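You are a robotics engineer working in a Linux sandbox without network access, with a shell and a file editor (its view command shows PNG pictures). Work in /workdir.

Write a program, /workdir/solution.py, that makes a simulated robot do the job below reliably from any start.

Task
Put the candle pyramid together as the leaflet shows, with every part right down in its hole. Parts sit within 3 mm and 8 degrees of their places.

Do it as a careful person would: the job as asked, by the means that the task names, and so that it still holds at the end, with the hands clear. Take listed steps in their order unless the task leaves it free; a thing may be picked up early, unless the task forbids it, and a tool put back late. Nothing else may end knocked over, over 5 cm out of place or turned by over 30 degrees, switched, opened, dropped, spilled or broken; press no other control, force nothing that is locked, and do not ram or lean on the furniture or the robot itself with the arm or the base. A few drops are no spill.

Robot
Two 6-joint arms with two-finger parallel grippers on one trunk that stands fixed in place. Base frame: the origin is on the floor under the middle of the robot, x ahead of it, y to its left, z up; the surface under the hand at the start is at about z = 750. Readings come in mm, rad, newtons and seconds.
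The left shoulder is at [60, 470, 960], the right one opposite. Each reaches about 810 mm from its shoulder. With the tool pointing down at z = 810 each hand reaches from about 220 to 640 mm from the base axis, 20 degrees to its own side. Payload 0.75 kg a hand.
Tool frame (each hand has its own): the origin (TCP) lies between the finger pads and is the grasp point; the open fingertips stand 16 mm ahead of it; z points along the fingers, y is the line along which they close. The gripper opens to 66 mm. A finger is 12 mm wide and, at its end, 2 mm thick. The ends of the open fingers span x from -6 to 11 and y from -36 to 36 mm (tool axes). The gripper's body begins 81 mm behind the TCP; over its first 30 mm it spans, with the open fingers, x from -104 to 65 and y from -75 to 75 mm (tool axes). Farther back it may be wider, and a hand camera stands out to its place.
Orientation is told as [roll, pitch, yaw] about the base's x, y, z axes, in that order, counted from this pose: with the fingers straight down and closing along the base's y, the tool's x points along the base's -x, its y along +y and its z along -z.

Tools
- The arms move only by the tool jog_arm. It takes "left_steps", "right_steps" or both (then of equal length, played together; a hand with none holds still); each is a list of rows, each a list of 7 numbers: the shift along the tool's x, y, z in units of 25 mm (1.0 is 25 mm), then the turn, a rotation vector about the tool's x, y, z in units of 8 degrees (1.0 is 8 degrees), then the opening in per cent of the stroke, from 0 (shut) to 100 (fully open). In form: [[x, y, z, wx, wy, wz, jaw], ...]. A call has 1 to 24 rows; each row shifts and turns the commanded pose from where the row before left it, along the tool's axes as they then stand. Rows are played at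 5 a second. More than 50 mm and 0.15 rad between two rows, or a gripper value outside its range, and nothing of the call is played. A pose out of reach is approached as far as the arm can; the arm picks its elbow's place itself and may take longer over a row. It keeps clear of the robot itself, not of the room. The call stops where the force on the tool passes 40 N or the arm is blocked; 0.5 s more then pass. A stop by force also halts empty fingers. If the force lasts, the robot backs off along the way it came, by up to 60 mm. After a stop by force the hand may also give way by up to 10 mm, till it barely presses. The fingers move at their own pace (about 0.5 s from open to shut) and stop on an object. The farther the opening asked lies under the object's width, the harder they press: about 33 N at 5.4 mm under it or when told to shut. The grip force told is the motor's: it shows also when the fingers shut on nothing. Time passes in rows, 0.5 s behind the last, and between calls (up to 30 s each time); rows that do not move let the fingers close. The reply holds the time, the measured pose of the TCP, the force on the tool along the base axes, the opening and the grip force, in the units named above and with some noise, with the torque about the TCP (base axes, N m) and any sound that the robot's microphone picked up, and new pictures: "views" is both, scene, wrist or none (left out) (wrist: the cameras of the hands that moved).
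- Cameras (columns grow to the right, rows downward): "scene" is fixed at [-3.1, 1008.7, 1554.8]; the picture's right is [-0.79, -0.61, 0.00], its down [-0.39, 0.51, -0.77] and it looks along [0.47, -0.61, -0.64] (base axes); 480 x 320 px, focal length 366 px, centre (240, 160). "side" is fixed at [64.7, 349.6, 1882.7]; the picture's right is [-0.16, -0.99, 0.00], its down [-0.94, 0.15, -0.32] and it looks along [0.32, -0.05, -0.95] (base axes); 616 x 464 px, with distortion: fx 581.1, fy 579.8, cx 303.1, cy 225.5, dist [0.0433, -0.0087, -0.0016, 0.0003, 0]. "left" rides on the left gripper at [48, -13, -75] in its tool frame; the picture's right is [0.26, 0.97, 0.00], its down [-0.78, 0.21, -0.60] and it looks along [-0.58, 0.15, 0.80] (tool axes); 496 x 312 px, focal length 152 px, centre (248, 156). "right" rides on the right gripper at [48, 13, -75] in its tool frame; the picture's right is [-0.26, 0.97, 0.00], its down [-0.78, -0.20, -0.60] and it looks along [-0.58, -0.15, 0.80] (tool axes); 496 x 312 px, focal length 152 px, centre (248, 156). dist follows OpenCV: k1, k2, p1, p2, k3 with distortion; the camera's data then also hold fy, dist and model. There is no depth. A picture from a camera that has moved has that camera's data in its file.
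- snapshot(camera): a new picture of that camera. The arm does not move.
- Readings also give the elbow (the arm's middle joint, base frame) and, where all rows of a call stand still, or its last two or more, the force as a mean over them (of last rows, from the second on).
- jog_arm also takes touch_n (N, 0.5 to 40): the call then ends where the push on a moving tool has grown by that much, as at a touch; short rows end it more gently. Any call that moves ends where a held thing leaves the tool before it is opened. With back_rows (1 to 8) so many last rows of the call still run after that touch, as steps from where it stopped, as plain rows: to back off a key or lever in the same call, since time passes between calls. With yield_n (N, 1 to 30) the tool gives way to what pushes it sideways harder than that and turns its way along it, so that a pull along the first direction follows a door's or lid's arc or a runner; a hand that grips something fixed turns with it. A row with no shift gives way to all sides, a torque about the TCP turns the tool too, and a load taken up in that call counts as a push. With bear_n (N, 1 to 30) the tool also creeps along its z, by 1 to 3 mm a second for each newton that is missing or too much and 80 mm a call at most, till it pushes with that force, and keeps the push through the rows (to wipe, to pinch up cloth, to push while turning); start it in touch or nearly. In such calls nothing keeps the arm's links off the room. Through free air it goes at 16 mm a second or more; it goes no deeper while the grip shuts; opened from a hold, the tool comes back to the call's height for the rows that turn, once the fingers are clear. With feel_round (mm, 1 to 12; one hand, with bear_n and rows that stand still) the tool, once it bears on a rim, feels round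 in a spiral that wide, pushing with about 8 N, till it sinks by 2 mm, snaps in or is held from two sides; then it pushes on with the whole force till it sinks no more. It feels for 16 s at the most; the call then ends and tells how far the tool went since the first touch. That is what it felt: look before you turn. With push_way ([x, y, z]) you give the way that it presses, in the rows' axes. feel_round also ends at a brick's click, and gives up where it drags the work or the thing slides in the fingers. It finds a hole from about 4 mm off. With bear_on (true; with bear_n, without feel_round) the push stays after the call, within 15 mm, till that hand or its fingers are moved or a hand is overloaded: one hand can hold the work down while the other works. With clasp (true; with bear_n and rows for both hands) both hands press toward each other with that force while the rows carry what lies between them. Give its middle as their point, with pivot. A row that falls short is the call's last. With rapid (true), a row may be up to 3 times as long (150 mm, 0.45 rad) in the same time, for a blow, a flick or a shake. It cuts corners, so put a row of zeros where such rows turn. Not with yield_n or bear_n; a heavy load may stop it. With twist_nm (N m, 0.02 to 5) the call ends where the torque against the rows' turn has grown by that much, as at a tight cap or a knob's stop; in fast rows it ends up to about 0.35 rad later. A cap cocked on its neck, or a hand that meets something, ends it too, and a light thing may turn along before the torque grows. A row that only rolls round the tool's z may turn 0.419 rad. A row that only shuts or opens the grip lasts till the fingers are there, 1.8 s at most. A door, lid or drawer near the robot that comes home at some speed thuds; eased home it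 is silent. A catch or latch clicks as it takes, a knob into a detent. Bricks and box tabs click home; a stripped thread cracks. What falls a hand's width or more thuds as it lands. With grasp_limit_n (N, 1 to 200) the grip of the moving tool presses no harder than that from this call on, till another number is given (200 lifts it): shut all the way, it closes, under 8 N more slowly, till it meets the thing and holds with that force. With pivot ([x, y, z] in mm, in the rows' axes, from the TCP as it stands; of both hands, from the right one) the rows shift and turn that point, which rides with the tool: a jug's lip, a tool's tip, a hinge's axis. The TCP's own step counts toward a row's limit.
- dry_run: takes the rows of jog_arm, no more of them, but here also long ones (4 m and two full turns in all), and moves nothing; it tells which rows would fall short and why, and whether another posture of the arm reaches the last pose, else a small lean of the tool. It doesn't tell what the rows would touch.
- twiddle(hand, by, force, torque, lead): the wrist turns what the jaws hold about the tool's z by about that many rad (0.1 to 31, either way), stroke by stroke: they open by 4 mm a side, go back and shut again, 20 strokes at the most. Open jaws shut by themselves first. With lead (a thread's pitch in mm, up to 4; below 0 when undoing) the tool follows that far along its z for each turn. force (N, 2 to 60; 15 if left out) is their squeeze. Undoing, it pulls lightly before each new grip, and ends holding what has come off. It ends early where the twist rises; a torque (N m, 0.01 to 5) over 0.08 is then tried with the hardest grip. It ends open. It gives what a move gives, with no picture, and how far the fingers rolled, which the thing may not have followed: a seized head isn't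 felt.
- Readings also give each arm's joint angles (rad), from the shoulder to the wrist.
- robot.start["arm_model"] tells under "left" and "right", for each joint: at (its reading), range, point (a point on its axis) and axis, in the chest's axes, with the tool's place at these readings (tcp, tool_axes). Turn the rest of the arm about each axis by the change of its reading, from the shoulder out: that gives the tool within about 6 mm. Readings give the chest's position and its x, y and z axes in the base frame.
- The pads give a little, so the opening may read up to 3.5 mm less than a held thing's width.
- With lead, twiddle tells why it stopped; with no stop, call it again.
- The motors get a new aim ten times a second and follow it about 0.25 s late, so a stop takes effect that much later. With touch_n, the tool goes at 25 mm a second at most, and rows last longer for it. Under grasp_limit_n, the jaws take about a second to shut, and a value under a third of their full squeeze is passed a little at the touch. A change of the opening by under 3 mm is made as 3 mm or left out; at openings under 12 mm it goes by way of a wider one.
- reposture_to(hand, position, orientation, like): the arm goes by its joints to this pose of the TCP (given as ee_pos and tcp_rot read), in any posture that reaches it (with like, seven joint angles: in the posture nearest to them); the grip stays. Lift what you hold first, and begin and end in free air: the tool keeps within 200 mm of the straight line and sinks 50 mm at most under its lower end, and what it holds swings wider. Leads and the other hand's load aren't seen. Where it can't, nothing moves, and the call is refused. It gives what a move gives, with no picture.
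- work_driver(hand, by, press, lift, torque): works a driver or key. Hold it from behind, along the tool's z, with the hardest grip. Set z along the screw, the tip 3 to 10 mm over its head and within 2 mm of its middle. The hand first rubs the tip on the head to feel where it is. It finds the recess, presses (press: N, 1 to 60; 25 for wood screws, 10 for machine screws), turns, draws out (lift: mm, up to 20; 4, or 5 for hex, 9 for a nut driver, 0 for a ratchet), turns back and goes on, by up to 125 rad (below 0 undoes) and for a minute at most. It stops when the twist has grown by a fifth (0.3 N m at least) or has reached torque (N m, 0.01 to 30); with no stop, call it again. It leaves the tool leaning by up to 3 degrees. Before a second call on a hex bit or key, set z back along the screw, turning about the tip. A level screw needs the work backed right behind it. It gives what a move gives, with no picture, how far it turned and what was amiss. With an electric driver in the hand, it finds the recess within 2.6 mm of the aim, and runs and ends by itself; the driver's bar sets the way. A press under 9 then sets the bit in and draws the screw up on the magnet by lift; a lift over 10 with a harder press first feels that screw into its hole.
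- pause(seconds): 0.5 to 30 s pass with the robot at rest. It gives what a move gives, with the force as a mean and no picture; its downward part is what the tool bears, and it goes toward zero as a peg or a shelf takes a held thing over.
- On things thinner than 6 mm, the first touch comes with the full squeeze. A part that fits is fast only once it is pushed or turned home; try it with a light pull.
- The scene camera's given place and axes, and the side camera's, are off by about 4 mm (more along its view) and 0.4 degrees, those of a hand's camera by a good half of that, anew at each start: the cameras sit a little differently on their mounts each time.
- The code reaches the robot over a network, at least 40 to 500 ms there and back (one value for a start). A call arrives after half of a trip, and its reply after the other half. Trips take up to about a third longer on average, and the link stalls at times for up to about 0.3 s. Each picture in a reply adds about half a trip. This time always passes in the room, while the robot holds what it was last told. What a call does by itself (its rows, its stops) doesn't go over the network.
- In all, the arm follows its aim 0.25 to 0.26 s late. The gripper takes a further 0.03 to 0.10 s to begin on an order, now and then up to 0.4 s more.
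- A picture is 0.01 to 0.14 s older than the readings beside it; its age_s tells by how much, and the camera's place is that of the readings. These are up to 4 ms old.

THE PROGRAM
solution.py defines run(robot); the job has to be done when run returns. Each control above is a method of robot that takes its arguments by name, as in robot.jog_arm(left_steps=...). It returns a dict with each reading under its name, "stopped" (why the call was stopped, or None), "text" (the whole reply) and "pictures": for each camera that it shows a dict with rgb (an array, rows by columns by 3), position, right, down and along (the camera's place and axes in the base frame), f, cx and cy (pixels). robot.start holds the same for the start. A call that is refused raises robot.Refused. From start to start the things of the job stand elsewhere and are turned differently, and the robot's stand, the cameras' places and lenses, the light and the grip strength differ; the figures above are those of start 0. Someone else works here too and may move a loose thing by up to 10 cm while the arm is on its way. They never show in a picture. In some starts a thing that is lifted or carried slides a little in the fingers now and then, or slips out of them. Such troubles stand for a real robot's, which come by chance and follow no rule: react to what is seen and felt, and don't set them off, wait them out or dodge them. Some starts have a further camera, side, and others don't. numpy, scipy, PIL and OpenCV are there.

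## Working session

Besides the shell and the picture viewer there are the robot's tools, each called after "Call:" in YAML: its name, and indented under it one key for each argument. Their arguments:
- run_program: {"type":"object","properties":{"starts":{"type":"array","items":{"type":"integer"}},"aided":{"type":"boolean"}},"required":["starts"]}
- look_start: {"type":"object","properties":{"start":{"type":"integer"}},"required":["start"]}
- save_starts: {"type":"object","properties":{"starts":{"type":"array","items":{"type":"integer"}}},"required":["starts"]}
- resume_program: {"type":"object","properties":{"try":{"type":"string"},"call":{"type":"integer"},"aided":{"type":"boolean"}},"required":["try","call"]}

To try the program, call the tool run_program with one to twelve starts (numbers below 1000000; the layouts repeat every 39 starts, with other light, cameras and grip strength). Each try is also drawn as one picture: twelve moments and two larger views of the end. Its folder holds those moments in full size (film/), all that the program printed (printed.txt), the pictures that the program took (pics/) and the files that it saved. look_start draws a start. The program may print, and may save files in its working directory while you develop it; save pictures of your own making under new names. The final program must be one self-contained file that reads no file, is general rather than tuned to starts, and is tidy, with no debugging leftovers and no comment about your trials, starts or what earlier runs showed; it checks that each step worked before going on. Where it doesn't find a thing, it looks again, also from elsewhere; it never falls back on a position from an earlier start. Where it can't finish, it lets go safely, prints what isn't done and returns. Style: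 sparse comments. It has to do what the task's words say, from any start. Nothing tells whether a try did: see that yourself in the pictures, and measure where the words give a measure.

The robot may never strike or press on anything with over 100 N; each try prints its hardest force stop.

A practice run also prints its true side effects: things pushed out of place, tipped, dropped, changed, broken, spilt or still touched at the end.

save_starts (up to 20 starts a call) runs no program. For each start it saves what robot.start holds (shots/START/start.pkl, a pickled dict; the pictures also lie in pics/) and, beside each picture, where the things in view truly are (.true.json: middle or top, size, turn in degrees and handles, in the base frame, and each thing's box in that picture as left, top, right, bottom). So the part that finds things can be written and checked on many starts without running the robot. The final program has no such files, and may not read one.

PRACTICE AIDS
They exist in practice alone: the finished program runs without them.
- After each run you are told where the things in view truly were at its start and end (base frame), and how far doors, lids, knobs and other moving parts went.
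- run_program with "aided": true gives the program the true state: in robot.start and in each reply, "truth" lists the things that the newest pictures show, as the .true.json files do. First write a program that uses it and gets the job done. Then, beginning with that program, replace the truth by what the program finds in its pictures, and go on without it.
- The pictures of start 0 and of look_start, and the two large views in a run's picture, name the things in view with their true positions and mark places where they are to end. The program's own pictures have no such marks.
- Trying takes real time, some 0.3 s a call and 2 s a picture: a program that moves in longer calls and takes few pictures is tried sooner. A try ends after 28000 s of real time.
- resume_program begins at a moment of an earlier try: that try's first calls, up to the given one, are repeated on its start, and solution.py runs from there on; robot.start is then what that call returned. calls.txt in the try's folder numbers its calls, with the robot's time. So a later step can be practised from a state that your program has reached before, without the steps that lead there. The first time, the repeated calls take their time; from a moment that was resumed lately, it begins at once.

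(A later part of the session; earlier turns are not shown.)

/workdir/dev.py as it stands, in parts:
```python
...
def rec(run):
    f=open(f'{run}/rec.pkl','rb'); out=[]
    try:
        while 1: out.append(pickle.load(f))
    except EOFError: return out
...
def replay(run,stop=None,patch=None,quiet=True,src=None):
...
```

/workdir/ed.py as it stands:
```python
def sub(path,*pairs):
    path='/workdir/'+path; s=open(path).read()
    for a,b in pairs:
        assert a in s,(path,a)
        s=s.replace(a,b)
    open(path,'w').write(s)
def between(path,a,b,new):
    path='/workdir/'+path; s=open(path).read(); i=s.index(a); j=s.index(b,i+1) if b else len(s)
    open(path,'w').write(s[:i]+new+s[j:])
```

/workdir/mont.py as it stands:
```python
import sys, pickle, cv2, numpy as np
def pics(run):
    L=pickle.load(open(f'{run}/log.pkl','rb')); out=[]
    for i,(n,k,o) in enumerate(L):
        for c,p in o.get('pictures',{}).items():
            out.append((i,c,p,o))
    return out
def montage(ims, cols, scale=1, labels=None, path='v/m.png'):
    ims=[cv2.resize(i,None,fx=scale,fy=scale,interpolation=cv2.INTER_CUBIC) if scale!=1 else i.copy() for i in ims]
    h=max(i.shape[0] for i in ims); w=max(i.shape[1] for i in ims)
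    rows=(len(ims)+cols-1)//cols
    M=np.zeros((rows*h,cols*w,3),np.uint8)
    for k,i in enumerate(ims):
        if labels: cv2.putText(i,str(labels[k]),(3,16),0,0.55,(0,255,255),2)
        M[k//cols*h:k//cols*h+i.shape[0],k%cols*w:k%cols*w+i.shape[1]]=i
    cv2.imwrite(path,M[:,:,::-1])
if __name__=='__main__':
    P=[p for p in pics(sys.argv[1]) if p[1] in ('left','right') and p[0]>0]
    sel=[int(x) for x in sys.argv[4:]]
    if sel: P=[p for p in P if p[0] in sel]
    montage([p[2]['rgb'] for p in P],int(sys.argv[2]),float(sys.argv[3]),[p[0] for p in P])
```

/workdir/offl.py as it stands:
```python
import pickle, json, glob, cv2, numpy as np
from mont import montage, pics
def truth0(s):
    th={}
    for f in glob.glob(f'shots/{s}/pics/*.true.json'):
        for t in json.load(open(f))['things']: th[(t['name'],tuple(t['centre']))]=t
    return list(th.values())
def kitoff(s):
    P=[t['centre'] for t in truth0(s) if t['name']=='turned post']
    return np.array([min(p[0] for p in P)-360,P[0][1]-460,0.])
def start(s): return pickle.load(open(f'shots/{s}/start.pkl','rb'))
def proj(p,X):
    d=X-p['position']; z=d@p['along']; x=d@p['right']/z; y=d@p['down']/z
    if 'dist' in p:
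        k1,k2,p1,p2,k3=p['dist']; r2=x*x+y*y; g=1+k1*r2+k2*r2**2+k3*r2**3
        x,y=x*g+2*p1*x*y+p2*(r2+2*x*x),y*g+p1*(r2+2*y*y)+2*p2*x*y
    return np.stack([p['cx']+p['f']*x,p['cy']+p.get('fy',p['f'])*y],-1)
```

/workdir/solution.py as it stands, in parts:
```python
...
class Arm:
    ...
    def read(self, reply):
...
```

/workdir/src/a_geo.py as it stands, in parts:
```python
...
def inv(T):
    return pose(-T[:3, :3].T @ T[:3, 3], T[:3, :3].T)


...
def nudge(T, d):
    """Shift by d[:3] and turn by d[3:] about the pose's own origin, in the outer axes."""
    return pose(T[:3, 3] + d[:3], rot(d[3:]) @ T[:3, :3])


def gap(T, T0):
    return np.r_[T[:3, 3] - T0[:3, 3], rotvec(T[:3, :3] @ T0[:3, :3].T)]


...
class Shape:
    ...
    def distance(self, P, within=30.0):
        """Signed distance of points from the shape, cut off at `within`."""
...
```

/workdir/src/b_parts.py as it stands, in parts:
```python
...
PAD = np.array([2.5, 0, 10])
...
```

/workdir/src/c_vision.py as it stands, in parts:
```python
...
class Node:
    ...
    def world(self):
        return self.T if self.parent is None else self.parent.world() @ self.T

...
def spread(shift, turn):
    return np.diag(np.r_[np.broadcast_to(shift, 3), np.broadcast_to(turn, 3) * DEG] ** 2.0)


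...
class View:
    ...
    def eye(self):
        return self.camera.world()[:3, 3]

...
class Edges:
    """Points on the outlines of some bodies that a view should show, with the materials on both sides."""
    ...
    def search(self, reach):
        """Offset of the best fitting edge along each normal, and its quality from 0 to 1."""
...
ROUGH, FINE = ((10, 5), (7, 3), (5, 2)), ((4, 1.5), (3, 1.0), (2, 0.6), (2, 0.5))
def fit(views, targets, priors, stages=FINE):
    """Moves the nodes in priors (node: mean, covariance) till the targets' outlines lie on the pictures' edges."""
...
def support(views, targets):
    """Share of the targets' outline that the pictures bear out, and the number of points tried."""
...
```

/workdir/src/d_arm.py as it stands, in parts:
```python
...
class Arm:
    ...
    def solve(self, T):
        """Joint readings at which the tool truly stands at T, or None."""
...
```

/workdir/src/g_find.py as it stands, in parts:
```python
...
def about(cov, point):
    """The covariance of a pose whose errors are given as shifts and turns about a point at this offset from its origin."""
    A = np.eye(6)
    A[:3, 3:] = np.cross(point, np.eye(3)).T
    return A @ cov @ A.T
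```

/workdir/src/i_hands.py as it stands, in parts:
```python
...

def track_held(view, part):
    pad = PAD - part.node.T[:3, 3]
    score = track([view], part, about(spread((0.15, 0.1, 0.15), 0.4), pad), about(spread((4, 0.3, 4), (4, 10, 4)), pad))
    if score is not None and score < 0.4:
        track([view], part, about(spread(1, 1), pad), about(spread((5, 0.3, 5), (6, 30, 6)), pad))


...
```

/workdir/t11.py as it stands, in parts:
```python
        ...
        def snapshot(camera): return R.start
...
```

View /workdir/v/m.png

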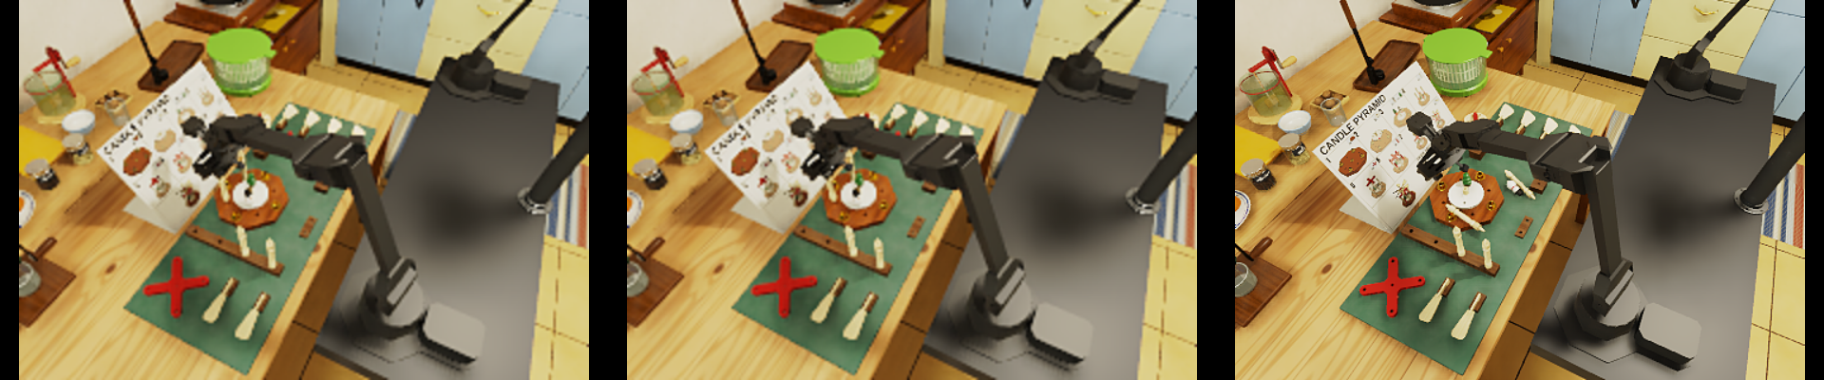

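```bash
cd /workdir && python - <<'EOF'
exec(open('/workdir/dev.py').read())
R=rec('/workdir/runs/018_start22')
rows={i:np.round(R[i][1]['left_steps'],5).tolist() for i in (526,527,528)}
open('solution.py','w').write(f'''
ROWS={rows}
def run(robot):
    def snap(tag):
        o=robot.snapshot(camera='left')
        print(tag,[(t['name'][-4:],t['centre'],t['tilt']) for t in o.get('truth',[]) if t['name'][-4:] in('post','wman') and t['centre'][1]<450])
    for i in (526,527):
        o=robot.jog_arm(left_steps=ROWS[i]); print(o['left_ee_pos'],o['left_force']); snap(i)
    for k in range(0,len(ROWS[528]),3):
        o=robot.jog_arm(left_steps=ROWS[528][k:k+3]); print(o['left_ee_pos'],o['left_force']); snap(k)
''')
EOF
```

```text
(no output)
```

Call:
resume_program:
  try: "018_start22"
  call: 525
  aided: true

```text
start 22: the program ran to its end; ended at 839 s after 10 calls; force stops 0; side effects: none; picture: runs/019_start22/film.png
truly, at the start (base frame, mm): snow disc middle [355.0, 155.0, 787.0], turned -90.0 degrees; wooden fir middle [380.0, 382.0, 794.0], turned -167.0 degrees; wooden snowman middle [370.0, 302.0, 793.0], turned 32.0 degrees; turned post middle [360.0, 460.0, 838.0], turned -90.0 degrees; pyramid candle middle [360.0, 45.0, 797.0], turned -90.0 degrees; turned post middle [440.0, 460.0, 838.0], turned -90.0 degrees; pyramid candle middle [440.0, 45.0, 797.0], turned -90.0 degrees; turned post middle [520.0, 460.0, 838.0], turned -90.0 degrees; pyramid candle middle [520.0, 45.0, 797.0], turned -90.0 degrees; turned post middle [600.0, 460.0, 838.0], turned -90.0 degrees; pyramid candle middle [600.0, 45.0, 797.0], turned -90.0 degrees; cross frame middle [553.0, 608.0, 767.0], turned 81.0 degrees; hub shaft middle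 [589.0, 113.0, 848.0], turned -90.0 degrees; wooden vane middle [340.0, 594.0, 777.0], turned 90.0 degrees; wooden vane middle [430.0, 594.0, 777.0], turned 90.0 degrees; wooden vane middle [340.0, -75.0, 777.0], turned -90.0 degrees
truly, at the end (base frame, mm): snow disc middle [524.0, 290.0, 793.0], turned -66.0 degrees; wooden fir middle [538.0, 259.0, 821.0], turned 61.0 degrees; wooden snowman middle [510.0, 322.0, 820.0], turned 44.0 degrees; turned post middle [360.0, 460.0, 838.0], turned -90.0 degrees; pyramid candle middle [360.0, 45.0, 797.0], turned -90.0 degrees; turned post middle [440.0, 460.0, 838.0], turned -90.0 degrees; pyramid candle middle [440.0, 45.0, 797.0], turned -90.0 degrees; turned post middle [572.0, 338.0, 839.0], turned -113.0 degrees; pyramid candle middle [520.0, 45.0, 797.0], turned -90.0 degrees; turned post middle [572.0, 242.0, 838.0], turned -109.0 degrees; pyramid candle middle [600.0, 45.0, 797.0], turned -90.0 degrees; cross frame middle [553.0, 608.0, 767.0], turned 81.0 degrees; hub shaft middle [588.0, 112.0, 848.0], turned -91.0 degrees; wooden vane middle [340.0, 594.0, 777.0], turned 90.0 degrees; wooden vane middle [430.0, 594.0, 777.0], turned 90.0 degrees; wooden vane middle [340.0, -75.0, 777.0], turned -90.0 degrees
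[574.1, 337.7, 896.5] [-1.7, 0.2, 1.6]
526 [('wman', [510.0, 322.0, 820.0], 0), ('post', [575.0, 338.0, 839.0], 3), ('post', [572.0, 242.0, 838.0], 0)]
[574.2, 337.8, 896.5] [-1.1, -0.2, 0.0]
527 [('wman', [510.0, 322.0, 820.0], 0), ('post', [572.0, 338.0, 839.0], 0), ('post', [572.0, 242.0, 838.0], 0)]
[566.7, 338.8, 913.4] [2.1, -0.4, -0.2]
0 [('wman', [510.0, 322.0, 820.0], 0), ('post', [572.0, 338.0, 839.0], 0), ('post', [572.0, 242.0, 838.0], 0)]
[561.0, 340.4, 929.3] [2.7, 0.6, -0.4]
3 [('wman', [510.0, 322.0, 820.0], 0), ('post', [572.0, 338.0, 839.0], 0), ('post', [572.0, 242.0, 838.0], 0)]
[558.6, 341.4, 933.8] [0.0, -0.6, -0.5]
6 [('wman', [510.0, 322.0, 820.0], 0), ('post', [572.0, 338.0, 839.0], 0), ('post', [572.0, 242.0, 838.0], 0)]
```

```bash
cd /workdir && python - <<'EOF'
from ed import *
between('src/c_vision.py','def fit(','def support(','''def fit(views, targets, priors, stages=FINE):
    """Moves the nodes in priors (node: mean, covariance) till the targets' outlines lie on the pictures' edges.

    Outlines may swell a little, in pixels and in mm, so that a part's thickness isn't taken for its distance."""
    nodes = list(priors)
    for reach, scale in stages:
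        H, b = np.eye(6 * len(nodes) + 2) / 0.4 ** 2, np.zeros(6 * len(nodes) + 2)
        for k, (mean, cov) in enumerate(priors.values()):
            part = slice(6 * k, 6 * k + 6)
            H[part, part] = np.linalg.inv(cov)
            b[part] = H[part, part] @ gap(mean, nodes[k].T)
        rows = [np.zeros((0, len(b) + 2))]
        for view in views:
            e = Edges(view, targets)
            if len(e.uv):
                rates = [e.rates(node, e.normal) for node in nodes]
                rows.append(np.column_stack([*e.search(reach), *rates, np.ones(len(e.uv)), view.f[0] / e.depth]))
        rows = np.vstack(rows)
        r, quality, J, x = rows[:, 0], rows[:, 1], rows[:, 2:], np.zeros(len(b))
        for _ in range(3):
            w = quality / (1 + ((r - J @ x) / scale) ** 2) ** 2 / max(scale, 0.8) ** 2
            total = H + J.T @ (J * w[:, None])
            x = np.linalg.solve(total, b + J.T @ (w * r))
        for node, d in zip(nodes, x[:-2].reshape(-1, 6)):
            node.T = nudge(node.T, d)
    cov = np.linalg.inv(total)
    return {node: cov[6 * k:6 * k + 6, 6 * k:6 * k + 6] for k, node in enumerate(nodes)}


''')
EOF
cat > t39.py <<'EOF'
exec(open('dev.py').read())
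# wide in-hand fits with the current src on recorded views, against the grasp-time estimate
run=sys.argv[1]; OUT=[]; S={}
def patch(G):
    ot=G['track_held']; oh=G['Part'].hang
    def hang(p,arm,T,cov): oh(p,arm,T,cov); S['T']=T; S['n']=0
    def th(v,p):
        ot(v,p); S['n']+=1
        if S['n']<=5:
            T0=p.node.T; p.node.T=S['T']; pad=PAD-S['T'][:3,3]; s0=support([v],[p.node])[0]; row=[]
            for f in (G['fit'],fit):
                p.node.T=S['T']; C=f([v],[p.node],{p.node:(S['T'],about(spread(6,6),pad))},ROUGH[2:]+FINE+FINE)[p.node]
                row.append('tip %s sd %.1f s %.2f'%((p.node.world()[:3,3]-(p.node.parent.world()@S['T'])[:3,3]).round(1),np.sqrt(np.trace(C[:3,:3])),support([v],[p.node])[0]))
            p.node.T=T0
            OUT.append(f"{G['ROBOT'].n} {p.kind.name} s0 {s0:.2f} now {(p.node.world()[:3,3]-(p.node.parent.world()@S['T'])[:3,3]).round(1)} | old {row[0]} | new {row[1]}")
    G['track_held']=th; G['Part'].hang=hang
replay(run,int(sys.argv[2]),patch); print('\n'.join(OUT))
EOF
python t39.py runs/018_start22 275
```

```text
44 snow disc s0 0.79 now [-0.1 -0.1  0. ] | old tip [-0.1 -0.1  0.1] sd 0.3 s 0.78 | new tip [ 0.  -0.2 -0.3] sd 0.5 s 0.79
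47 snow disc s0 0.79 now [-0.1 -0.1  0.1] | old tip [-0.1 -0.2  0.2] sd 0.3 s 0.80 | new tip [-0.1 -0.2  0.2] sd 0.5 s 0.80
52 snow disc s0 0.79 now [-0.1 -0.2  0.1] | old tip [-0.1 -0.2  0.2] sd 0.3 s 0.81 | new tip [-0.  -0.2  0. ] sd 0.5 s 0.80
54 snow disc s0 0.80 now [ 0.1 -0.2  0.1] | old tip [ 0.2 -0.2  0.1] sd 0.3 s 0.82 | new tip [ 0.2 -0.2 -0. ] sd 0.5 s 0.82
73 fir s0 0.62 now [ 0.2  1.1 -0.4] | old tip [-0.1  1.8 -1.2] sd 1.0 s 0.78 | new tip [ 0.1  1.6 -0.9] sd 2.1 s 0.78
77 fir s0 0.62 now [ 1.1 -0.9 -0.6] | old tip [ 1.9 -1.  -1.7] sd 0.9 s 0.82 | new tip [ 1.1 -0.9 -0.9] sd 1.8 s 0.79
87 fir s0 0.55 now [ 1.4 -1.  -0.8] | old tip [ 1.8 -1.  -1.7] sd 0.9 s 0.78 | new tip [ 1.3 -0.9 -1. ] sd 1.8 s 0.77
93 fir s0 0.55 now [ 1.5 -1.  -1. ] | old tip [ 1.8 -1.  -1.7] sd 0.9 s 0.76 | new tip [ 1.1 -0.9 -1. ] sd 1.8 s 0.74
95 fir s0 0.55 now [ 1.7 -1.  -1.1] | old tip [ 1.8 -1.1 -1.3] sd 0.9 s 0.78 | new tip [ 1.4 -1.  -0.8] sd 1.8 s 0.75
110 snowman s0 0.57 now [-0.5 -1.1  0.3] | old tip [-0.6 -1.1  0.6] sd 0.7 s 0.88 | new tip [-0.2 -1.2 -0.3] sd 2.3 s 0.86
113 snowman s0 0.56 now [-0.3 -1.1  0.3] | old tip [ 0.1 -0.4  0.3] sd 2.2 s 0.76 | new tip [-0.2 -0.4  0.5] sd 3.3 s 0.76
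116 snowman s0 0.52 now [-0.3 -1.1  0.3] | old tip [ 1.5 -0.4  0.2] sd 4.3 s 0.78 | new tip [ 1.4 -0.4  0.4] sd 4.9 s 0.78
125 snowman s0 0.50 now [-0.3 -1.   0.3] | old tip [1.2 0.1 0.3] sd 4.3 s 0.78 | new tip [1.2 0.2 0.3] sd 4.8 s 0.78
129 snowman s0 0.51 now [-0.3 -0.8  0.3] | old tip [ 0.6 -0.   0.3] sd 4.4 s 0.77 | new tip [ 0.5 -0.   0.4] sd 5.1 s 0.77
182 post s0 0.62 now [1.2 0.8 0.2] | old tip [0.5 0.8 2.3] sd 1.1 s 0.77 | new tip [1.3 0.9 0.3] sd 1.7 s 0.77
185 post s0 0.61 now [1.4 0.2 0.3] | old tip [0.5 0.5 2.9] sd 1.0 s 0.73 | new tip [1.6 0.2 0.3] sd 1.8 s 0.74
195 post s0 0.64 now [ 1.3 -0.   0.4] | old tip [0.5 0.2 2.8] sd 1.0 s 0.76 | new tip [0.9 0.1 2. ] sd 1.8 s 0.75
204 post s0 0.65 now [ 1.1 -0.1  0.5] | old tip [0.6 0.  2.2] sd 1.0 s 0.77 | new tip [ 1.  -0.   1.5] sd 1.8 s 0.75
206 post s0 0.75 now [0.  0.1 0.5] | old tip [-1.   0.4  3.2] sd 1.0 s 0.76 | new tip [-0.4  0.2  1.7] sd 1.8 s 0.76
237 post s0 0.40 now [ 4.5 -0.6  0.6] | old tip [ 4.5 -0.5  0.1] sd 0.9 s 0.82 | new tip [ 5.1 -0.4 -0.9] sd 1.6 s 0.79
240 post s0 0.42 now [ 4.3 -1.3  0.6] | old tip [ 3.3 -1.1  3.7] sd 1.1 s 0.73 | new tip [ 5.  -1.2 -1. ] sd 1.9 s 0.76
250 post s0 0.39 now [ 4.2 -1.1  0.7] | old tip [ 3.1 -1.1  3.5] sd 1.1 s 0.73 | new tip [ 3.4 -1.   2.9] sd 1.6 s 0.72
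259 post s0 0.42 now [ 4.2 -1.1  0.8] | old tip [ 2.9 -1.1  4.1] sd 0.9 s 0.76 | new tip [ 3.5 -1.   2.9] sd 1.7 s 0.74
261 post s0 0.46 now [ 1.9 -0.6  3.5] | old tip [ 1.9 -0.6  3.6] sd 1.0 s 0.76 | new tip [ 2.3 -0.6  2.6] sd 1.7 s 0.74
```

```bash
cd /workdir && wc -l src/*.py x6.py dev*.py && cat build.sh && cat src/a_geo.py src/b_parts.py
```

```text
   287 src/a_geo.py
   157 src/b_parts.py
   234 src/c_vision.py
   152 src/d_arm.py
   256 src/e_cell.py
   168 src/f_paths.py
   163 src/g_find.py
   136 src/h_plan.py
   177 src/i_hands.py
    43 x6.py
    51 dev.py
    13 dev_all.py
    19 dev_arm.py
    64 dev_ba.py
    42 dev_cam.py
    18 dev_find.py
     9 dev_fing.py
    16 dev_gmm.py
    58 dev_k.py
    22 dev_kit.py
    21 dev_log.py
    89 dev_shape.py
    35 dev_trace.py
    11 dev_truth.py
    64 dev_views.py
  2305 total
cat src/[a-z]_*.py "$@" > solution.py
import itertools
import math

import cv2
import numpy as np
from scipy.spatial import ConvexHull

X, Y, Z = np.eye(3)
DEG = math.pi / 180
MAT, TABLE, RACK, BOARD, BRASS, CREAM, WHITE, RED, GREEN, BLACK, STEEL, HOLE, OTHER = range(13)


# ---------------------------------------------------------------- poses

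def norm(v):
    return float(np.linalg.norm(v))


def unit(v):
    v = np.asarray(v, float)
    return v / (np.linalg.norm(v, axis=-1, keepdims=True) + 1e-12)


def dot(a, b):
    return np.einsum('...i,...i->...', a, b)


def rot(v):
    return cv2.Rodrigues(np.asarray(v, float))[0]


def rotvec(R):
    v = np.array([R[2, 1] - R[1, 2], R[0, 2] - R[2, 0], R[1, 0] - R[0, 1]]) / 2
    s, c = norm(v), (np.trace(R) - 1) / 2
    if c < -0.99:
        return cv2.Rodrigues(np.ascontiguousarray(R))[0].ravel()
    return v * (math.atan2(s, c) / s if s > 1e-12 else 1.0)


def pose(p=(0, 0, 0), R=None):
    T = np.eye(4)
    T[:3, 3] = p
    if R is not None:
        T[:3, :3] = R
    return T


def spin(angle, axis=Z, about=(0, 0, 0)):
    R = rot(np.asarray(axis, float) * angle)
    return pose(np.asarray(about, float) - R @ about, R)


def inv(T):
    return pose(-T[:3, :3].T @ T[:3, 3], T[:3, :3].T)


def apply(T, P):
    return np.asarray(P, float) @ T[:3, :3].T + T[:3, 3]


def shifted(T, d):
    return pose(T[:3, 3] + d, T[:3, :3])


def nudge(T, d):
    """Shift by d[:3] and turn by d[3:] about the pose's own origin, in the outer axes."""
    return pose(T[:3, 3] + d[:3], rot(d[3:]) @ T[:3, :3])


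def gap(T, T0):
    return np.r_[T[:3, 3] - T0[:3, 3], rotvec(T[:3, :3] @ T0[:3, :3].T)]


def angle(a, b):
    return math.atan2(norm(np.cross(a, b)), float(np.dot(a, b)))


def swing(a, b):
    axis = np.cross(a, b)
    if norm(axis) < 1e-9:
        axis = np.cross(a, X if abs(a[0]) < 0.9 else Y)
    return rot(unit(axis) * angle(a, b))


def wrap(a, period=2 * math.pi):
    return (a + period / 2) % period - period / 2


# ---------------------------------------------------------------- shapes

def polygon(r, n, turn=0.0):
    return [(r * math.cos(a), r * math.sin(a)) for a in np.arange(n) * 2 * math.pi / n + turn]


class Shape:
    """A union of cone frustums and convex hulls, with the edges that a camera can see on it."""

    def __init__(self, step=2.0):
        self.step = step
        self.cones, self.hulls, self.edges = [], [], []

    def _edge(self, P, tangent, n1, n2, spacing, colour):
        parts = np.broadcast_arrays(P, tangent, n1, n2)
        self.edges.append(np.c_[np.hstack(parts), np.tile([spacing, colour], (len(P), 1))])

    def _circle(self, r):
        a = np.linspace(0, 2 * math.pi, int(np.clip(round(r * 1.6 / self.step) * 4, 12, 120)), endpoint=False)
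        return np.c_[np.cos(a), np.sin(a), 0 * a], np.c_[-np.sin(a), np.cos(a), 0 * a]

    def _line(self, a, b):
        n = int(max(2, round(norm(b - a) / self.step)))
        return a + np.outer((np.arange(n) + 0.5) / n, b - a), unit(b - a), norm(b - a) / n

    def lathe(self, colour, profile, at=(0, 0, 0)):
        at = np.array(at, float)
        full = np.array([(0, profile[0][1]), *profile, (0, profile[-1][1])], float)
        slope = unit(np.diff(full, axis=0))
        for (r0, z0), (r1, z1) in zip(profile, profile[1:]):
            if z1 > z0:
                self.cones.append([*(at + z0 * Z), *Z, r0, r1, z1 - z0, colour])
        for (r, z), a, b in zip(full[1:], slope, slope[1:]):
            if r > 0.5 and a[0] * b[1] - a[1] * b[0] > 0.05:
                out, along = self._circle(r)
                self._edge(at + r * out + z * Z, along, out * a[1] - Z * a[0], out * b[1] - Z * b[0],
                           2 * math.pi * r / len(out), -1)
        return self

    def hull(self, colour, points, edges=True):
        points = np.asarray(points, float)
        h = ConvexHull(points)
        _, first = np.unique(np.round(h.equations, 5) + 0.0, axis=0, return_index=True)
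        self.hulls.append((h.equations[first], points, colour))
        found = {}
        for f, (corners, others) in enumerate(zip(h.simplices, h.neighbors)):
            for k, g in enumerate(others):
                if edges and h.equations[f, :3] @ h.equations[g, :3] < 0.9995:
                    found[tuple(sorted(np.delete(corners, k)))] = h.equations[f, :3], h.equations[g, :3]
        for (i, j), normals in sorted(found.items()):
            P, along, spacing = self._line(points[i], points[j])
            self._edge(P, along, *normals, spacing, -1)
        return self

    def prism(self, colour, outline, z0, z1, T=np.eye(4), edges=True):
        return self.hull(colour, apply(T, [(x, y, z) for z in (z0, z1) for x, y in outline]), edges)

    def box(self, colour, xs, ys, zs, T=np.eye(4), edges=True):
        return self.hull(colour, apply(T, list(itertools.product(xs, ys, zs))), edges)

    def hole(self, at, r, facing=Z, colour=HOLE):
        out, along = self._circle(r)
        self._edge(np.add(at, r * out), along, facing, out, 2 * math.pi * r / len(out), colour)
        return self

    def slot(self, xs, ys, z, T=np.eye(4)):
        corners = apply(T, [(xs[0], ys[0], z), (xs[1], ys[0], z), (xs[1], ys[1], z), (xs[0], ys[1], z)])
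        for a, b in zip(corners, np.roll(corners, -1, 0)):
            P, along, spacing = self._line(a, b)
            self._edge(P, along, Z, np.cross(along, Z), spacing, HOLE)
        return self

    def done(self):
        self.cones = np.array(self.cones, float).reshape(-1, 10)
        self.edges = np.vstack(self.edges) if self.edges else np.zeros((0, 14))
        c = self.cones
        balls = [np.c_[c[:, :3] + c[:, 3:6] * c[:, 8:9] / 2, np.hypot(c[:, 6:8].max(1), c[:, 8] / 2)]]
        for _, points, _ in self.hulls:
            middle = (points.min(0) + points.max(0)) / 2
            balls.append([[*middle, np.linalg.norm(points - middle, axis=1).max()]])
        self.balls = np.vstack(balls)
        self.colours = np.r_[c[:, 9], [h[2] for h in self.hulls]].astype(int)
        low, high = (self.balls[:, :3] - self.balls[:, 3:]).min(0), (self.balls[:, :3] + self.balls[:, 3:]).max(0)
        self.middle = (low + high) / 2
        self.radius = (np.linalg.norm(self.balls[:, :3] - self.middle, axis=1) + self.balls[:, 3]).max()
        counts = np.maximum(1, np.round(c[:, 8] / self.step)).astype(int)
        self.flanks = np.array([(k, (i + 0.5) / n, side, c[k, 8] / n) for k, n in enumerate(counts)
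                                for i in range(n) for side in (-1, 1)]).reshape(-1, 4)
        return self

    def surface(self, spacing):
        """Points spread over the shape's skin, and their colours."""
        found = []
        for *at, _, _, _, r0, r1, h, colour in self.cones:
            profile = np.array([(0, 0), (r0, 0), (r1, h), (0, h)])
            for a, b in zip(profile, profile[1:]):
                for r, z in np.linspace(a, b, 2 + int(norm(b - a) / spacing)):
                    ring = np.array(polygon(r, 3 + int(6.3 * r / spacing)))
                    found.append(np.c_[ring + at[:2], np.tile((at[2] + z, colour), (len(ring), 1))])
        for _, points, colour in self.hulls:
            for a, b, c in points[ConvexHull(points).simplices]:
                n = 1 + int(max(norm(b - a), norm(c - a), norm(c - b)) / spacing)
                u, v = np.nonzero(np.add.outer(np.arange(n + 1), np.arange(n + 1)) <= n)
                found.append(np.c_[a + np.outer(u / n, b - a) + np.outer(v / n, c - a), np.full(len(u), colour)])
        found = np.vstack(found)
        found = found[np.argsort(-np.linalg.norm(found[:, :3] - self.middle, axis=1))]
        found = found[np.unique(np.floor(found[:, :3] / spacing), axis=0, return_index=True)[1]]
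        found = found[self.distance(found[:, :3], 1.0) > -0.3]
        return found[:, :3], found[:, 3].astype(int)

    def outline(self, eye):
        """Edge points with their tangent, outward way, spacing, the colour inside a mark and whether they count."""
        e = self.edges
        sight = eye - e[:, :3]
        f1, f2 = dot(e[:, 6:9], sight), dot(e[:, 9:12], sight)
        mark = e[:, 13] >= 0
        usable = np.where(mark, f1 > 0.15 * np.linalg.norm(sight, axis=1), f1 * f2 < 0)
        out = np.where(mark[:, None], e[:, 9:12], e[:, 6:9] + e[:, 9:12])
        k, share, side, spacing = self.flanks.T
        c = self.cones[k.astype(int)]
        axis, slope = c[:, 3:6], (c[:, 7] - c[:, 6]) / c[:, 8]
        v = eye - c[:, :3]
        height = dot(v, axis)
        v = v - height[:, None] * axis
        cos = (c[:, 6] + slope * height) / (np.linalg.norm(v, axis=1) + 1e-9)
        seen, cos, v = np.abs(cos) < 0.97, np.clip(cos, -1, 1), unit(v)
        way = cos[:, None] * v + (side * np.sqrt(1 - cos ** 2))[:, None] * np.cross(axis, v)
        h = share * c[:, 8]
        P = c[:, :3] + h[:, None] * axis + (c[:, 6] + slope * h)[:, None] * way
        return (np.vstack([e[:, :3], P]), np.vstack([e[:, 3:6], unit(axis + slope[:, None] * way)]),
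                np.vstack([out, way - slope[:, None] * axis]), np.r_[e[:, 12], spacing],
                np.r_[e[:, 13], -np.ones(len(P))].astype(int), np.r_[usable, seen])

    def cast(self, eye, rays):
        """Distance along each unit ray to the shape, and the colour met."""
        depth, colour = np.full(len(rays), np.inf), np.full(len(rays), OTHER)
        v = self.balls[:, :3] - eye
        ahead = rays @ v.T
        outside = dot(v, v) - self.balls[:, 3] ** 2
        i, k = np.nonzero((outside < 0) | ((ahead > 0) & (ahead ** 2 > outside)))
        t = np.full(len(i), np.inf)
        round_ = k < len(self.cones)
        with np.errstate(all='ignore'):
            t[round_] = self._meet_cones(eye, rays[i[round_]], self.cones[k[round_]])
            for h in np.unique(k[~round_]):
                planes, m = self.hulls[h - len(self.cones)][0], k == h
                rate = rays[i[m]] @ planes[:, :3].T
                reach = -(planes[:, :3] @ eye + planes[:, 3]) / rate
                enter = np.where(rate < 0, reach, -np.inf).max(1)
                leave = np.where(rate >= 0, reach, np.inf).min(1)
                t[m] = np.where((enter < leave) & (enter > 0), enter, np.inf)
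        order = np.argsort(-t)
        order = order[np.isfinite(t[order])]
        depth[i[order]], colour[i[order]] = t[order], self.colours[k[order]]
        return depth, colour

    @staticmethod
    def _meet_cones(eye, d, c):
        o, axis, slope = eye - c[:, :3], c[:, 3:6], (c[:, 7] - c[:, 6]) / c[:, 8]
        oz, dz = dot(o, axis), dot(d, axis)
        r, dr = c[:, 6] + slope * oz, slope * dz
        A, B, C = 1 - dz ** 2 - dr ** 2, dot(o, d) - oz * dz - r * dr, dot(o, o) - oz ** 2 - r ** 2
        best = np.full(len(d), np.inf)
        for t in ((-B - np.sqrt(B * B - A * C)) / A, (-B + np.sqrt(B * B - A * C)) / A):
            best = np.where((t > 0) & (t < best) & (np.abs(oz + t * dz - c[:, 8] / 2) <= c[:, 8] / 2), t, best)
        for t in (-oz / dz, (c[:, 8] - oz) / dz):
            best = np.where((t > 0) & (t < best) & (A * t * t + 2 * B * t + C <= 0), t, best)
        return best

    def distance(self, P, within=30.0):
        """Signed distance of points from the shape, cut off at `within`."""
        best = np.full(len(P), within)
        b = self.balls
        i, k = np.nonzero(dot(P, P)[:, None] - 2 * P @ b[:, :3].T + dot(b[:, :3], b[:, :3]) < (b[:, 3] + within) ** 2)
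        round_ = k < len(self.cones)
        c = self.cones[k[round_]]
        o = P[i[round_]] - c[:, :3]
        h = dot(o, c[:, 3:6])
        side = np.sqrt(np.maximum(dot(o, o) - h * h, 0)) - c[:, 6] - (c[:, 7] - c[:, 6]) * np.clip(h / c[:, 8], 0, 1)
        end = np.maximum(-h, h - c[:, 8])
        np.minimum.at(best, i[round_], np.where((side > 0) & (end > 0), np.hypot(side, end), np.maximum(side, end)))
        for h in np.unique(k[~round_]):
            planes, m = self.hulls[h - len(self.cones)][0], i[k == h]
            best[m] = np.minimum(best[m], (P[m] @ planes[:, :3].T + planes[:, 3]).max(1))
        return best


def cast(bodies, eye, rays):
    """Nearest hit among (shape, pose) pairs: distance, colour and the body's index."""
    depth, colour, which = np.full(len(rays), np.inf), np.full(len(rays), OTHER), np.full(len(rays), -1)
    for n, (shape, T) in enumerate(bodies):
        v = apply(T, shape.middle) - eye
        outside = v @ v - shape.radius ** 2
        near = np.nonzero(rays @ v > math.sqrt(outside))[0] if outside > 0 else np.arange(len(rays))
        if len(near):
            t, c = shape.cast(apply(inv(T), eye), rays[near] @ T[:3, :3])
            m = t < depth[near]
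            depth[near[m]], colour[near[m]], which[near[m]] = t[m], c[m], n
    return depth, colour, which


# ---------------------------------------------------------------- the kit (mm; origin under the middle of the base)

BOARD_TOP, POST_AT, CUP_AT, PEG_AT, SLOT_AT = 18.0, 48.0, 84.5, 33.8, 22.1
QUARTERS = np.arange(4) * math.pi / 2


def kit_shape():
    s = Shape(4.0)
    s.box(MAT, (-234.3, 111.9), (-458.0, 416.6), (-2, 0))
    s.prism(BOARD, polygon(110.6, 8, math.pi / 8), 0, BOARD_TOP)
    for a in QUARTERS:
        s.hole(apply(spin(a), (POST_AT, POST_AT, BOARD_TOP)), 4.9)
        s.lathe(BRASS, [(17, 0), (17, 1.5), (8.5, 1.5), (8.5, 13)], apply(spin(a), (CUP_AT, 0, BOARD_TOP)))
    s.lathe(BRASS, [(10.8, 0), (10.8, 6)], (0, 0, BOARD_TOP)).hole((0, 0, BOARD_TOP + 6), 3.0)
    racks = [(-45.5, 170, 144.5, 15.1, 19.2), (-45.7, -245, 144.5, 15, 15.5), (64.5, -175.1, 19.9, 19.9, 29.5),
             (-170.4, -135, 20.1, 20.1, 19.1), (-192.8, 15.2, 12.6, 35.2, 7.3)]
    racks += [(-185 + 89.5 * i, 262.6, 12, 21.9, 14.3) for i in range(2)]
    racks += [(-185 + 84.7 * i, -322.8, 12, 21.9, 14.3) for i in range(4)]
    for x, y, a, b, h in racks:
        s.box(RACK, (x - a, x + a), (y - b, y + b), (0, h))
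    return s.done()


def post_shape():
    return Shape().lathe(CREAM, [
        (4, 0), (5, 3), (5, 15), (9.1, 15), (9.1, 28.5), (6, 33), (9.2, 38), (7.6, 42.5), (7.5, 97), (9.2, 100),
        (6, 105.5), (9.1, 110), (9.1, 124), (4.1, 124), (4.1, 135.5), (1.5, 142.5)]).done()


def candle_shape():
    return Shape().lathe(RED, [(5.1, 0), (6.9, 4), (6.9, 65.2), (2.1, 70.3)]).done()


def fir_shape():
    s = Shape().lathe(CREAM, [(3, 0), (4, 2), (4, 8)]).lathe(BOARD, [(11.2, 8), (11.2, 11.8), (3.8, 11.8), (3.8, 16.6)])
    return s.lathe(GREEN, [(13.2, 16.6), (13.2, 25), (10.8, 27), (10.8, 37.7), (7.7, 40), (7.7, 51.7), (2.6, 54),
                           (0.5, 64.5)]).done()


def snowman_shape():
    s = Shape().lathe(WHITE, [(3, 0), (4, 2), (4, 8), (9.6, 8), (13.6, 14.2), (13.6, 23.7), (8.7, 32.4), (10.4, 36.8),
                              (10.4, 43.3), (7, 48)])
    return s.lathe(BLACK, [(10.6, 48), (10.6, 49.6), (7.2, 49.6), (7.2, 62.4)]).done()


def disc_shape():
    s = Shape(3.0).lathe(STEEL, [(1, 0), (2.6, 5), (2.6, 19)]).lathe(WHITE, [(50.8, 19), (50.8, 27.3)])
    s.lathe(CREAM, [(7.9, 27.3), (7.9, 49)]).hole((0, 0, 49), 3.1)
    return s.hole((PEG_AT, 0, 27.3), 3.8).hole((-PEG_AT, 0, 27.3), 3.8).done()


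def cross_shape():
    s = Shape()
    end = [(67.8 + 12.2 * math.cos(a), 12.2 * math.sin(a)) for a in np.linspace(-1, 1, 9) * math.pi / 2]
    for a in (1, 3):
        s.prism(RED, end + [(-x, y) for x, y in end], 0, 10.5, spin(a * math.pi / 4))
    s.lathe(RED, [(24, 0), (24, 10.5)]).hole((0, 0, 10.5), 3.3)
    for a in QUARTERS:
        s.hole(apply(spin(a), (POST_AT, POST_AT, 10.5)), 4.1)
    return s.done()


def hub_shape():
    s = Shape().lathe(STEEL, [(1, 0), (2.6, 5), (2.6, 104)])
    s.lathe(CREAM, [(9.4, 104), (9.4, 128.2), (34.1, 128.2), (34.1, 146.2)])
    s.lathe(RED, [(7.1, 146.2), (7.1, 166), (2.6, 173)])
    for k in range(6):
        s.slot((SLOT_AT - 7.1, SLOT_AT + 7.1), (-2.1, 2.1), 146.2, spin(k * math.pi / 3))
    return s.done()


def vane_shape():
    s = Shape().box(CREAM, (-7.1, 44), (-2.1, 2.1), (0, 12.6)).box(CREAM, (-7.1, 7.1), (-2.1, 2.1), (-15, 0))
    edge = [(36, 11), (92, 22.3), (98, 20.8), (102.5, 16), (104, 8)]
    return s.prism(CREAM, edge + [(x, -y) for x, y in edge], -1.4, 1.4, pose((0, 0, 6.3), rot(X * 29 * DEG))).done()


PAD = np.array([2.5, 0, 10])


def tool(heading, tilt=0.0):
    """Fingers down, then tipped by `tilt` toward `heading`; the camera is on the near side."""
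    return rot(Z * heading) @ rot(-Y * tilt) @ np.diag([-1.0, 1, -1])


class Grasp:
    """The tool's pose on a part, the part's width there and how little that hold is liked."""

    def __init__(self, at, heading, tilt, width, cost):
        self.T, self.width, self.cost = pose(at, tool(heading, tilt * DEG)) @ pose(-PAD), width, cost


def round_grasps(*places, best=20):
    return [Grasp((0, 0, h), 0, tilt, width, cost + abs(tilt - best) / 30 + 1.5 * (tilt < 0))
            for h, width, cost, steepest, flattest in places for tilt in (-15, -5, 5, 15, *range(-140, 141, 10))
            if steepest <= abs(tilt) <= flattest]


class Kind:
    """A sort of part. Its origin is the tip that goes into a hole; `folds` is its symmetry, 0 if it is round."""

    def __init__(self, name, shape, count, folds, key, rests, holders, grasps):
        self.name, self.shape, self.count, self.folds, self.key = name, shape, count, folds, np.array(key, float)
        self.rests, self.holders, self.grasps = [rot(np.array(r) * DEG) for r in rests], holders, grasps
        self.points = shape.surface(4.0)[0]
        skin, colours = shape.surface(2.0)
        pick = np.random.default_rng(0).permutation(len(skin))[:170]
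        self.skin, self.colours = skin[pick], colours[pick]
        self.normals = unit(np.stack([shape.distance(self.skin + d) - shape.distance(self.skin - d)
                                      for d in 0.4 * np.eye(3)], 1))
        self.colour = np.bincount(colours).argmax()

    def look_alikes(self, T):
        """This pose, and those that a rough look may take for it."""
        if self is CROSS and T[2, 2] < 0:
            return [T @ spin(math.pi, X, (0, 0, 5.25))]
        if self in (POST, CANDLE) and abs(T[2, 2]) < 0.7:
            return [T, T @ spin(math.pi, X, self.shape.middle)]
        if self is VANE:
            return [T, T @ spin(math.pi, X, (0, 0, 6.3))]
        if self is DISC or self is HUB:
            return [T @ spin(a) for a in np.arange(6) * math.pi / (6 if self is DISC else 18)]
        return [T]

    def spins(self):
        return np.arange(self.folds or 36) * 2 * math.pi / (self.folds or 36)


def tipped(*angles):
    return [(0, a, 0) for a in angles]


RACK_X = (-165, -85, -5, 75)
DISC = Kind('snow disc', disc_shape(), 1, 0, (0, 0, 25), tipped(0, 21, 35, 153), [(pose((-170.2, -135, 0)), 19)],
            round_grasps((40, 15.8, 0, 0, 50), best=10))
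FIR = Kind('fir', fir_shape(), 1, 0, (0, 0, 30), tipped(0, 101), [(pose((-192.8, 15.2 + y, -0.6)), 8) for y in (22, -22)],
           round_grasps((35.5, 21.6, 0, 0, 100), (48.5, 15.4, 0.3, 0, 100), (22, 26.4, 1, 50, 110)))
SNOWMAN = Kind('snowman', snowman_shape(), 1, 0, (0, 0, 22), tipped(0, 95), FIR.holders,
               round_grasps((44, 20.8, 0, 0, 40), (58.5, 14.4, 0.4, 0, 90), (20, 27.2, 1, 40, 110)))
POST = Kind('post', post_shape(), 4, 0, (0, 0, 70), tipped(0, 90), [(pose((x, 170, 4.6)), 15) for x in RACK_X],
            round_grasps((118, 18.2, 0, 0, 90), (75, 15, 0.6, 20, 110)))
CROSS = Kind('cross frame', cross_shape(), 1, 4, (0, 0, 8), tipped(0), [], [
    Grasp(rot(Z * a) @ (r, 0, 10.5), a + heading, tilt, width, cost + abs(tilt - 5) / 30)
    for a, r, width, cost in ((0, 0, 48, 0), (math.pi / 4, 38, 24.4, 0.8)) for heading in (0, math.pi)[:1 + (r > 0)]
    for tilt in range(-20, 51, 10)])
CANDLE = Kind('candle', candle_shape(), 4, 0, (0, 0, 40), tipped(0, 90), [(pose((x, -245, 0)), 16) for x in RACK_X],
              round_grasps((59, 13.8, 0, 0, 90), (65, 13.8, 0.6, 0, 50), (42, 13.8, 0.5, 20, 110)))
HUB = Kind('hub shaft', hub_shape(), 1, 0, (0, 0, 137), tipped(0, 78, 90, 139), [(pose((64.5, -175.1, -0.5)), 30)],
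           round_grasps((159, 14.2, 0, 0, 70), (112, 18.8, 1.5, 90, 140), best=25))
VANE = Kind('vane', vane_shape(), 6, 1, (72, 0, 6), [(roll, 0, 0) for roll in (0, -29, -70, 70, 151, 180)],
            [(pose((x, y, 16.2), rot(Z * math.copysign(math.pi / 2, y)) @ rot(Y * 3.5 * DEG)), 14)
             for x, y in [(-185.3 + 89.6 * i, 255) for i in range(2)] + [(-185 + 84.7 * i, -315.2) for i in range(4)]],
            [Grasp((x, 0, 10.5), heading, tilt, 4.2, cost + abs(tilt - 10) / 30 + (tilt < 0))
             for x, cost in ((10, 0), (23, 0.4)) for heading in (0, math.pi) for tilt in range(-50, 61, 10)])
KINDS = DISC, CROSS, HUB, VANE, POST, SNOWMAN, FIR, CANDLE
```

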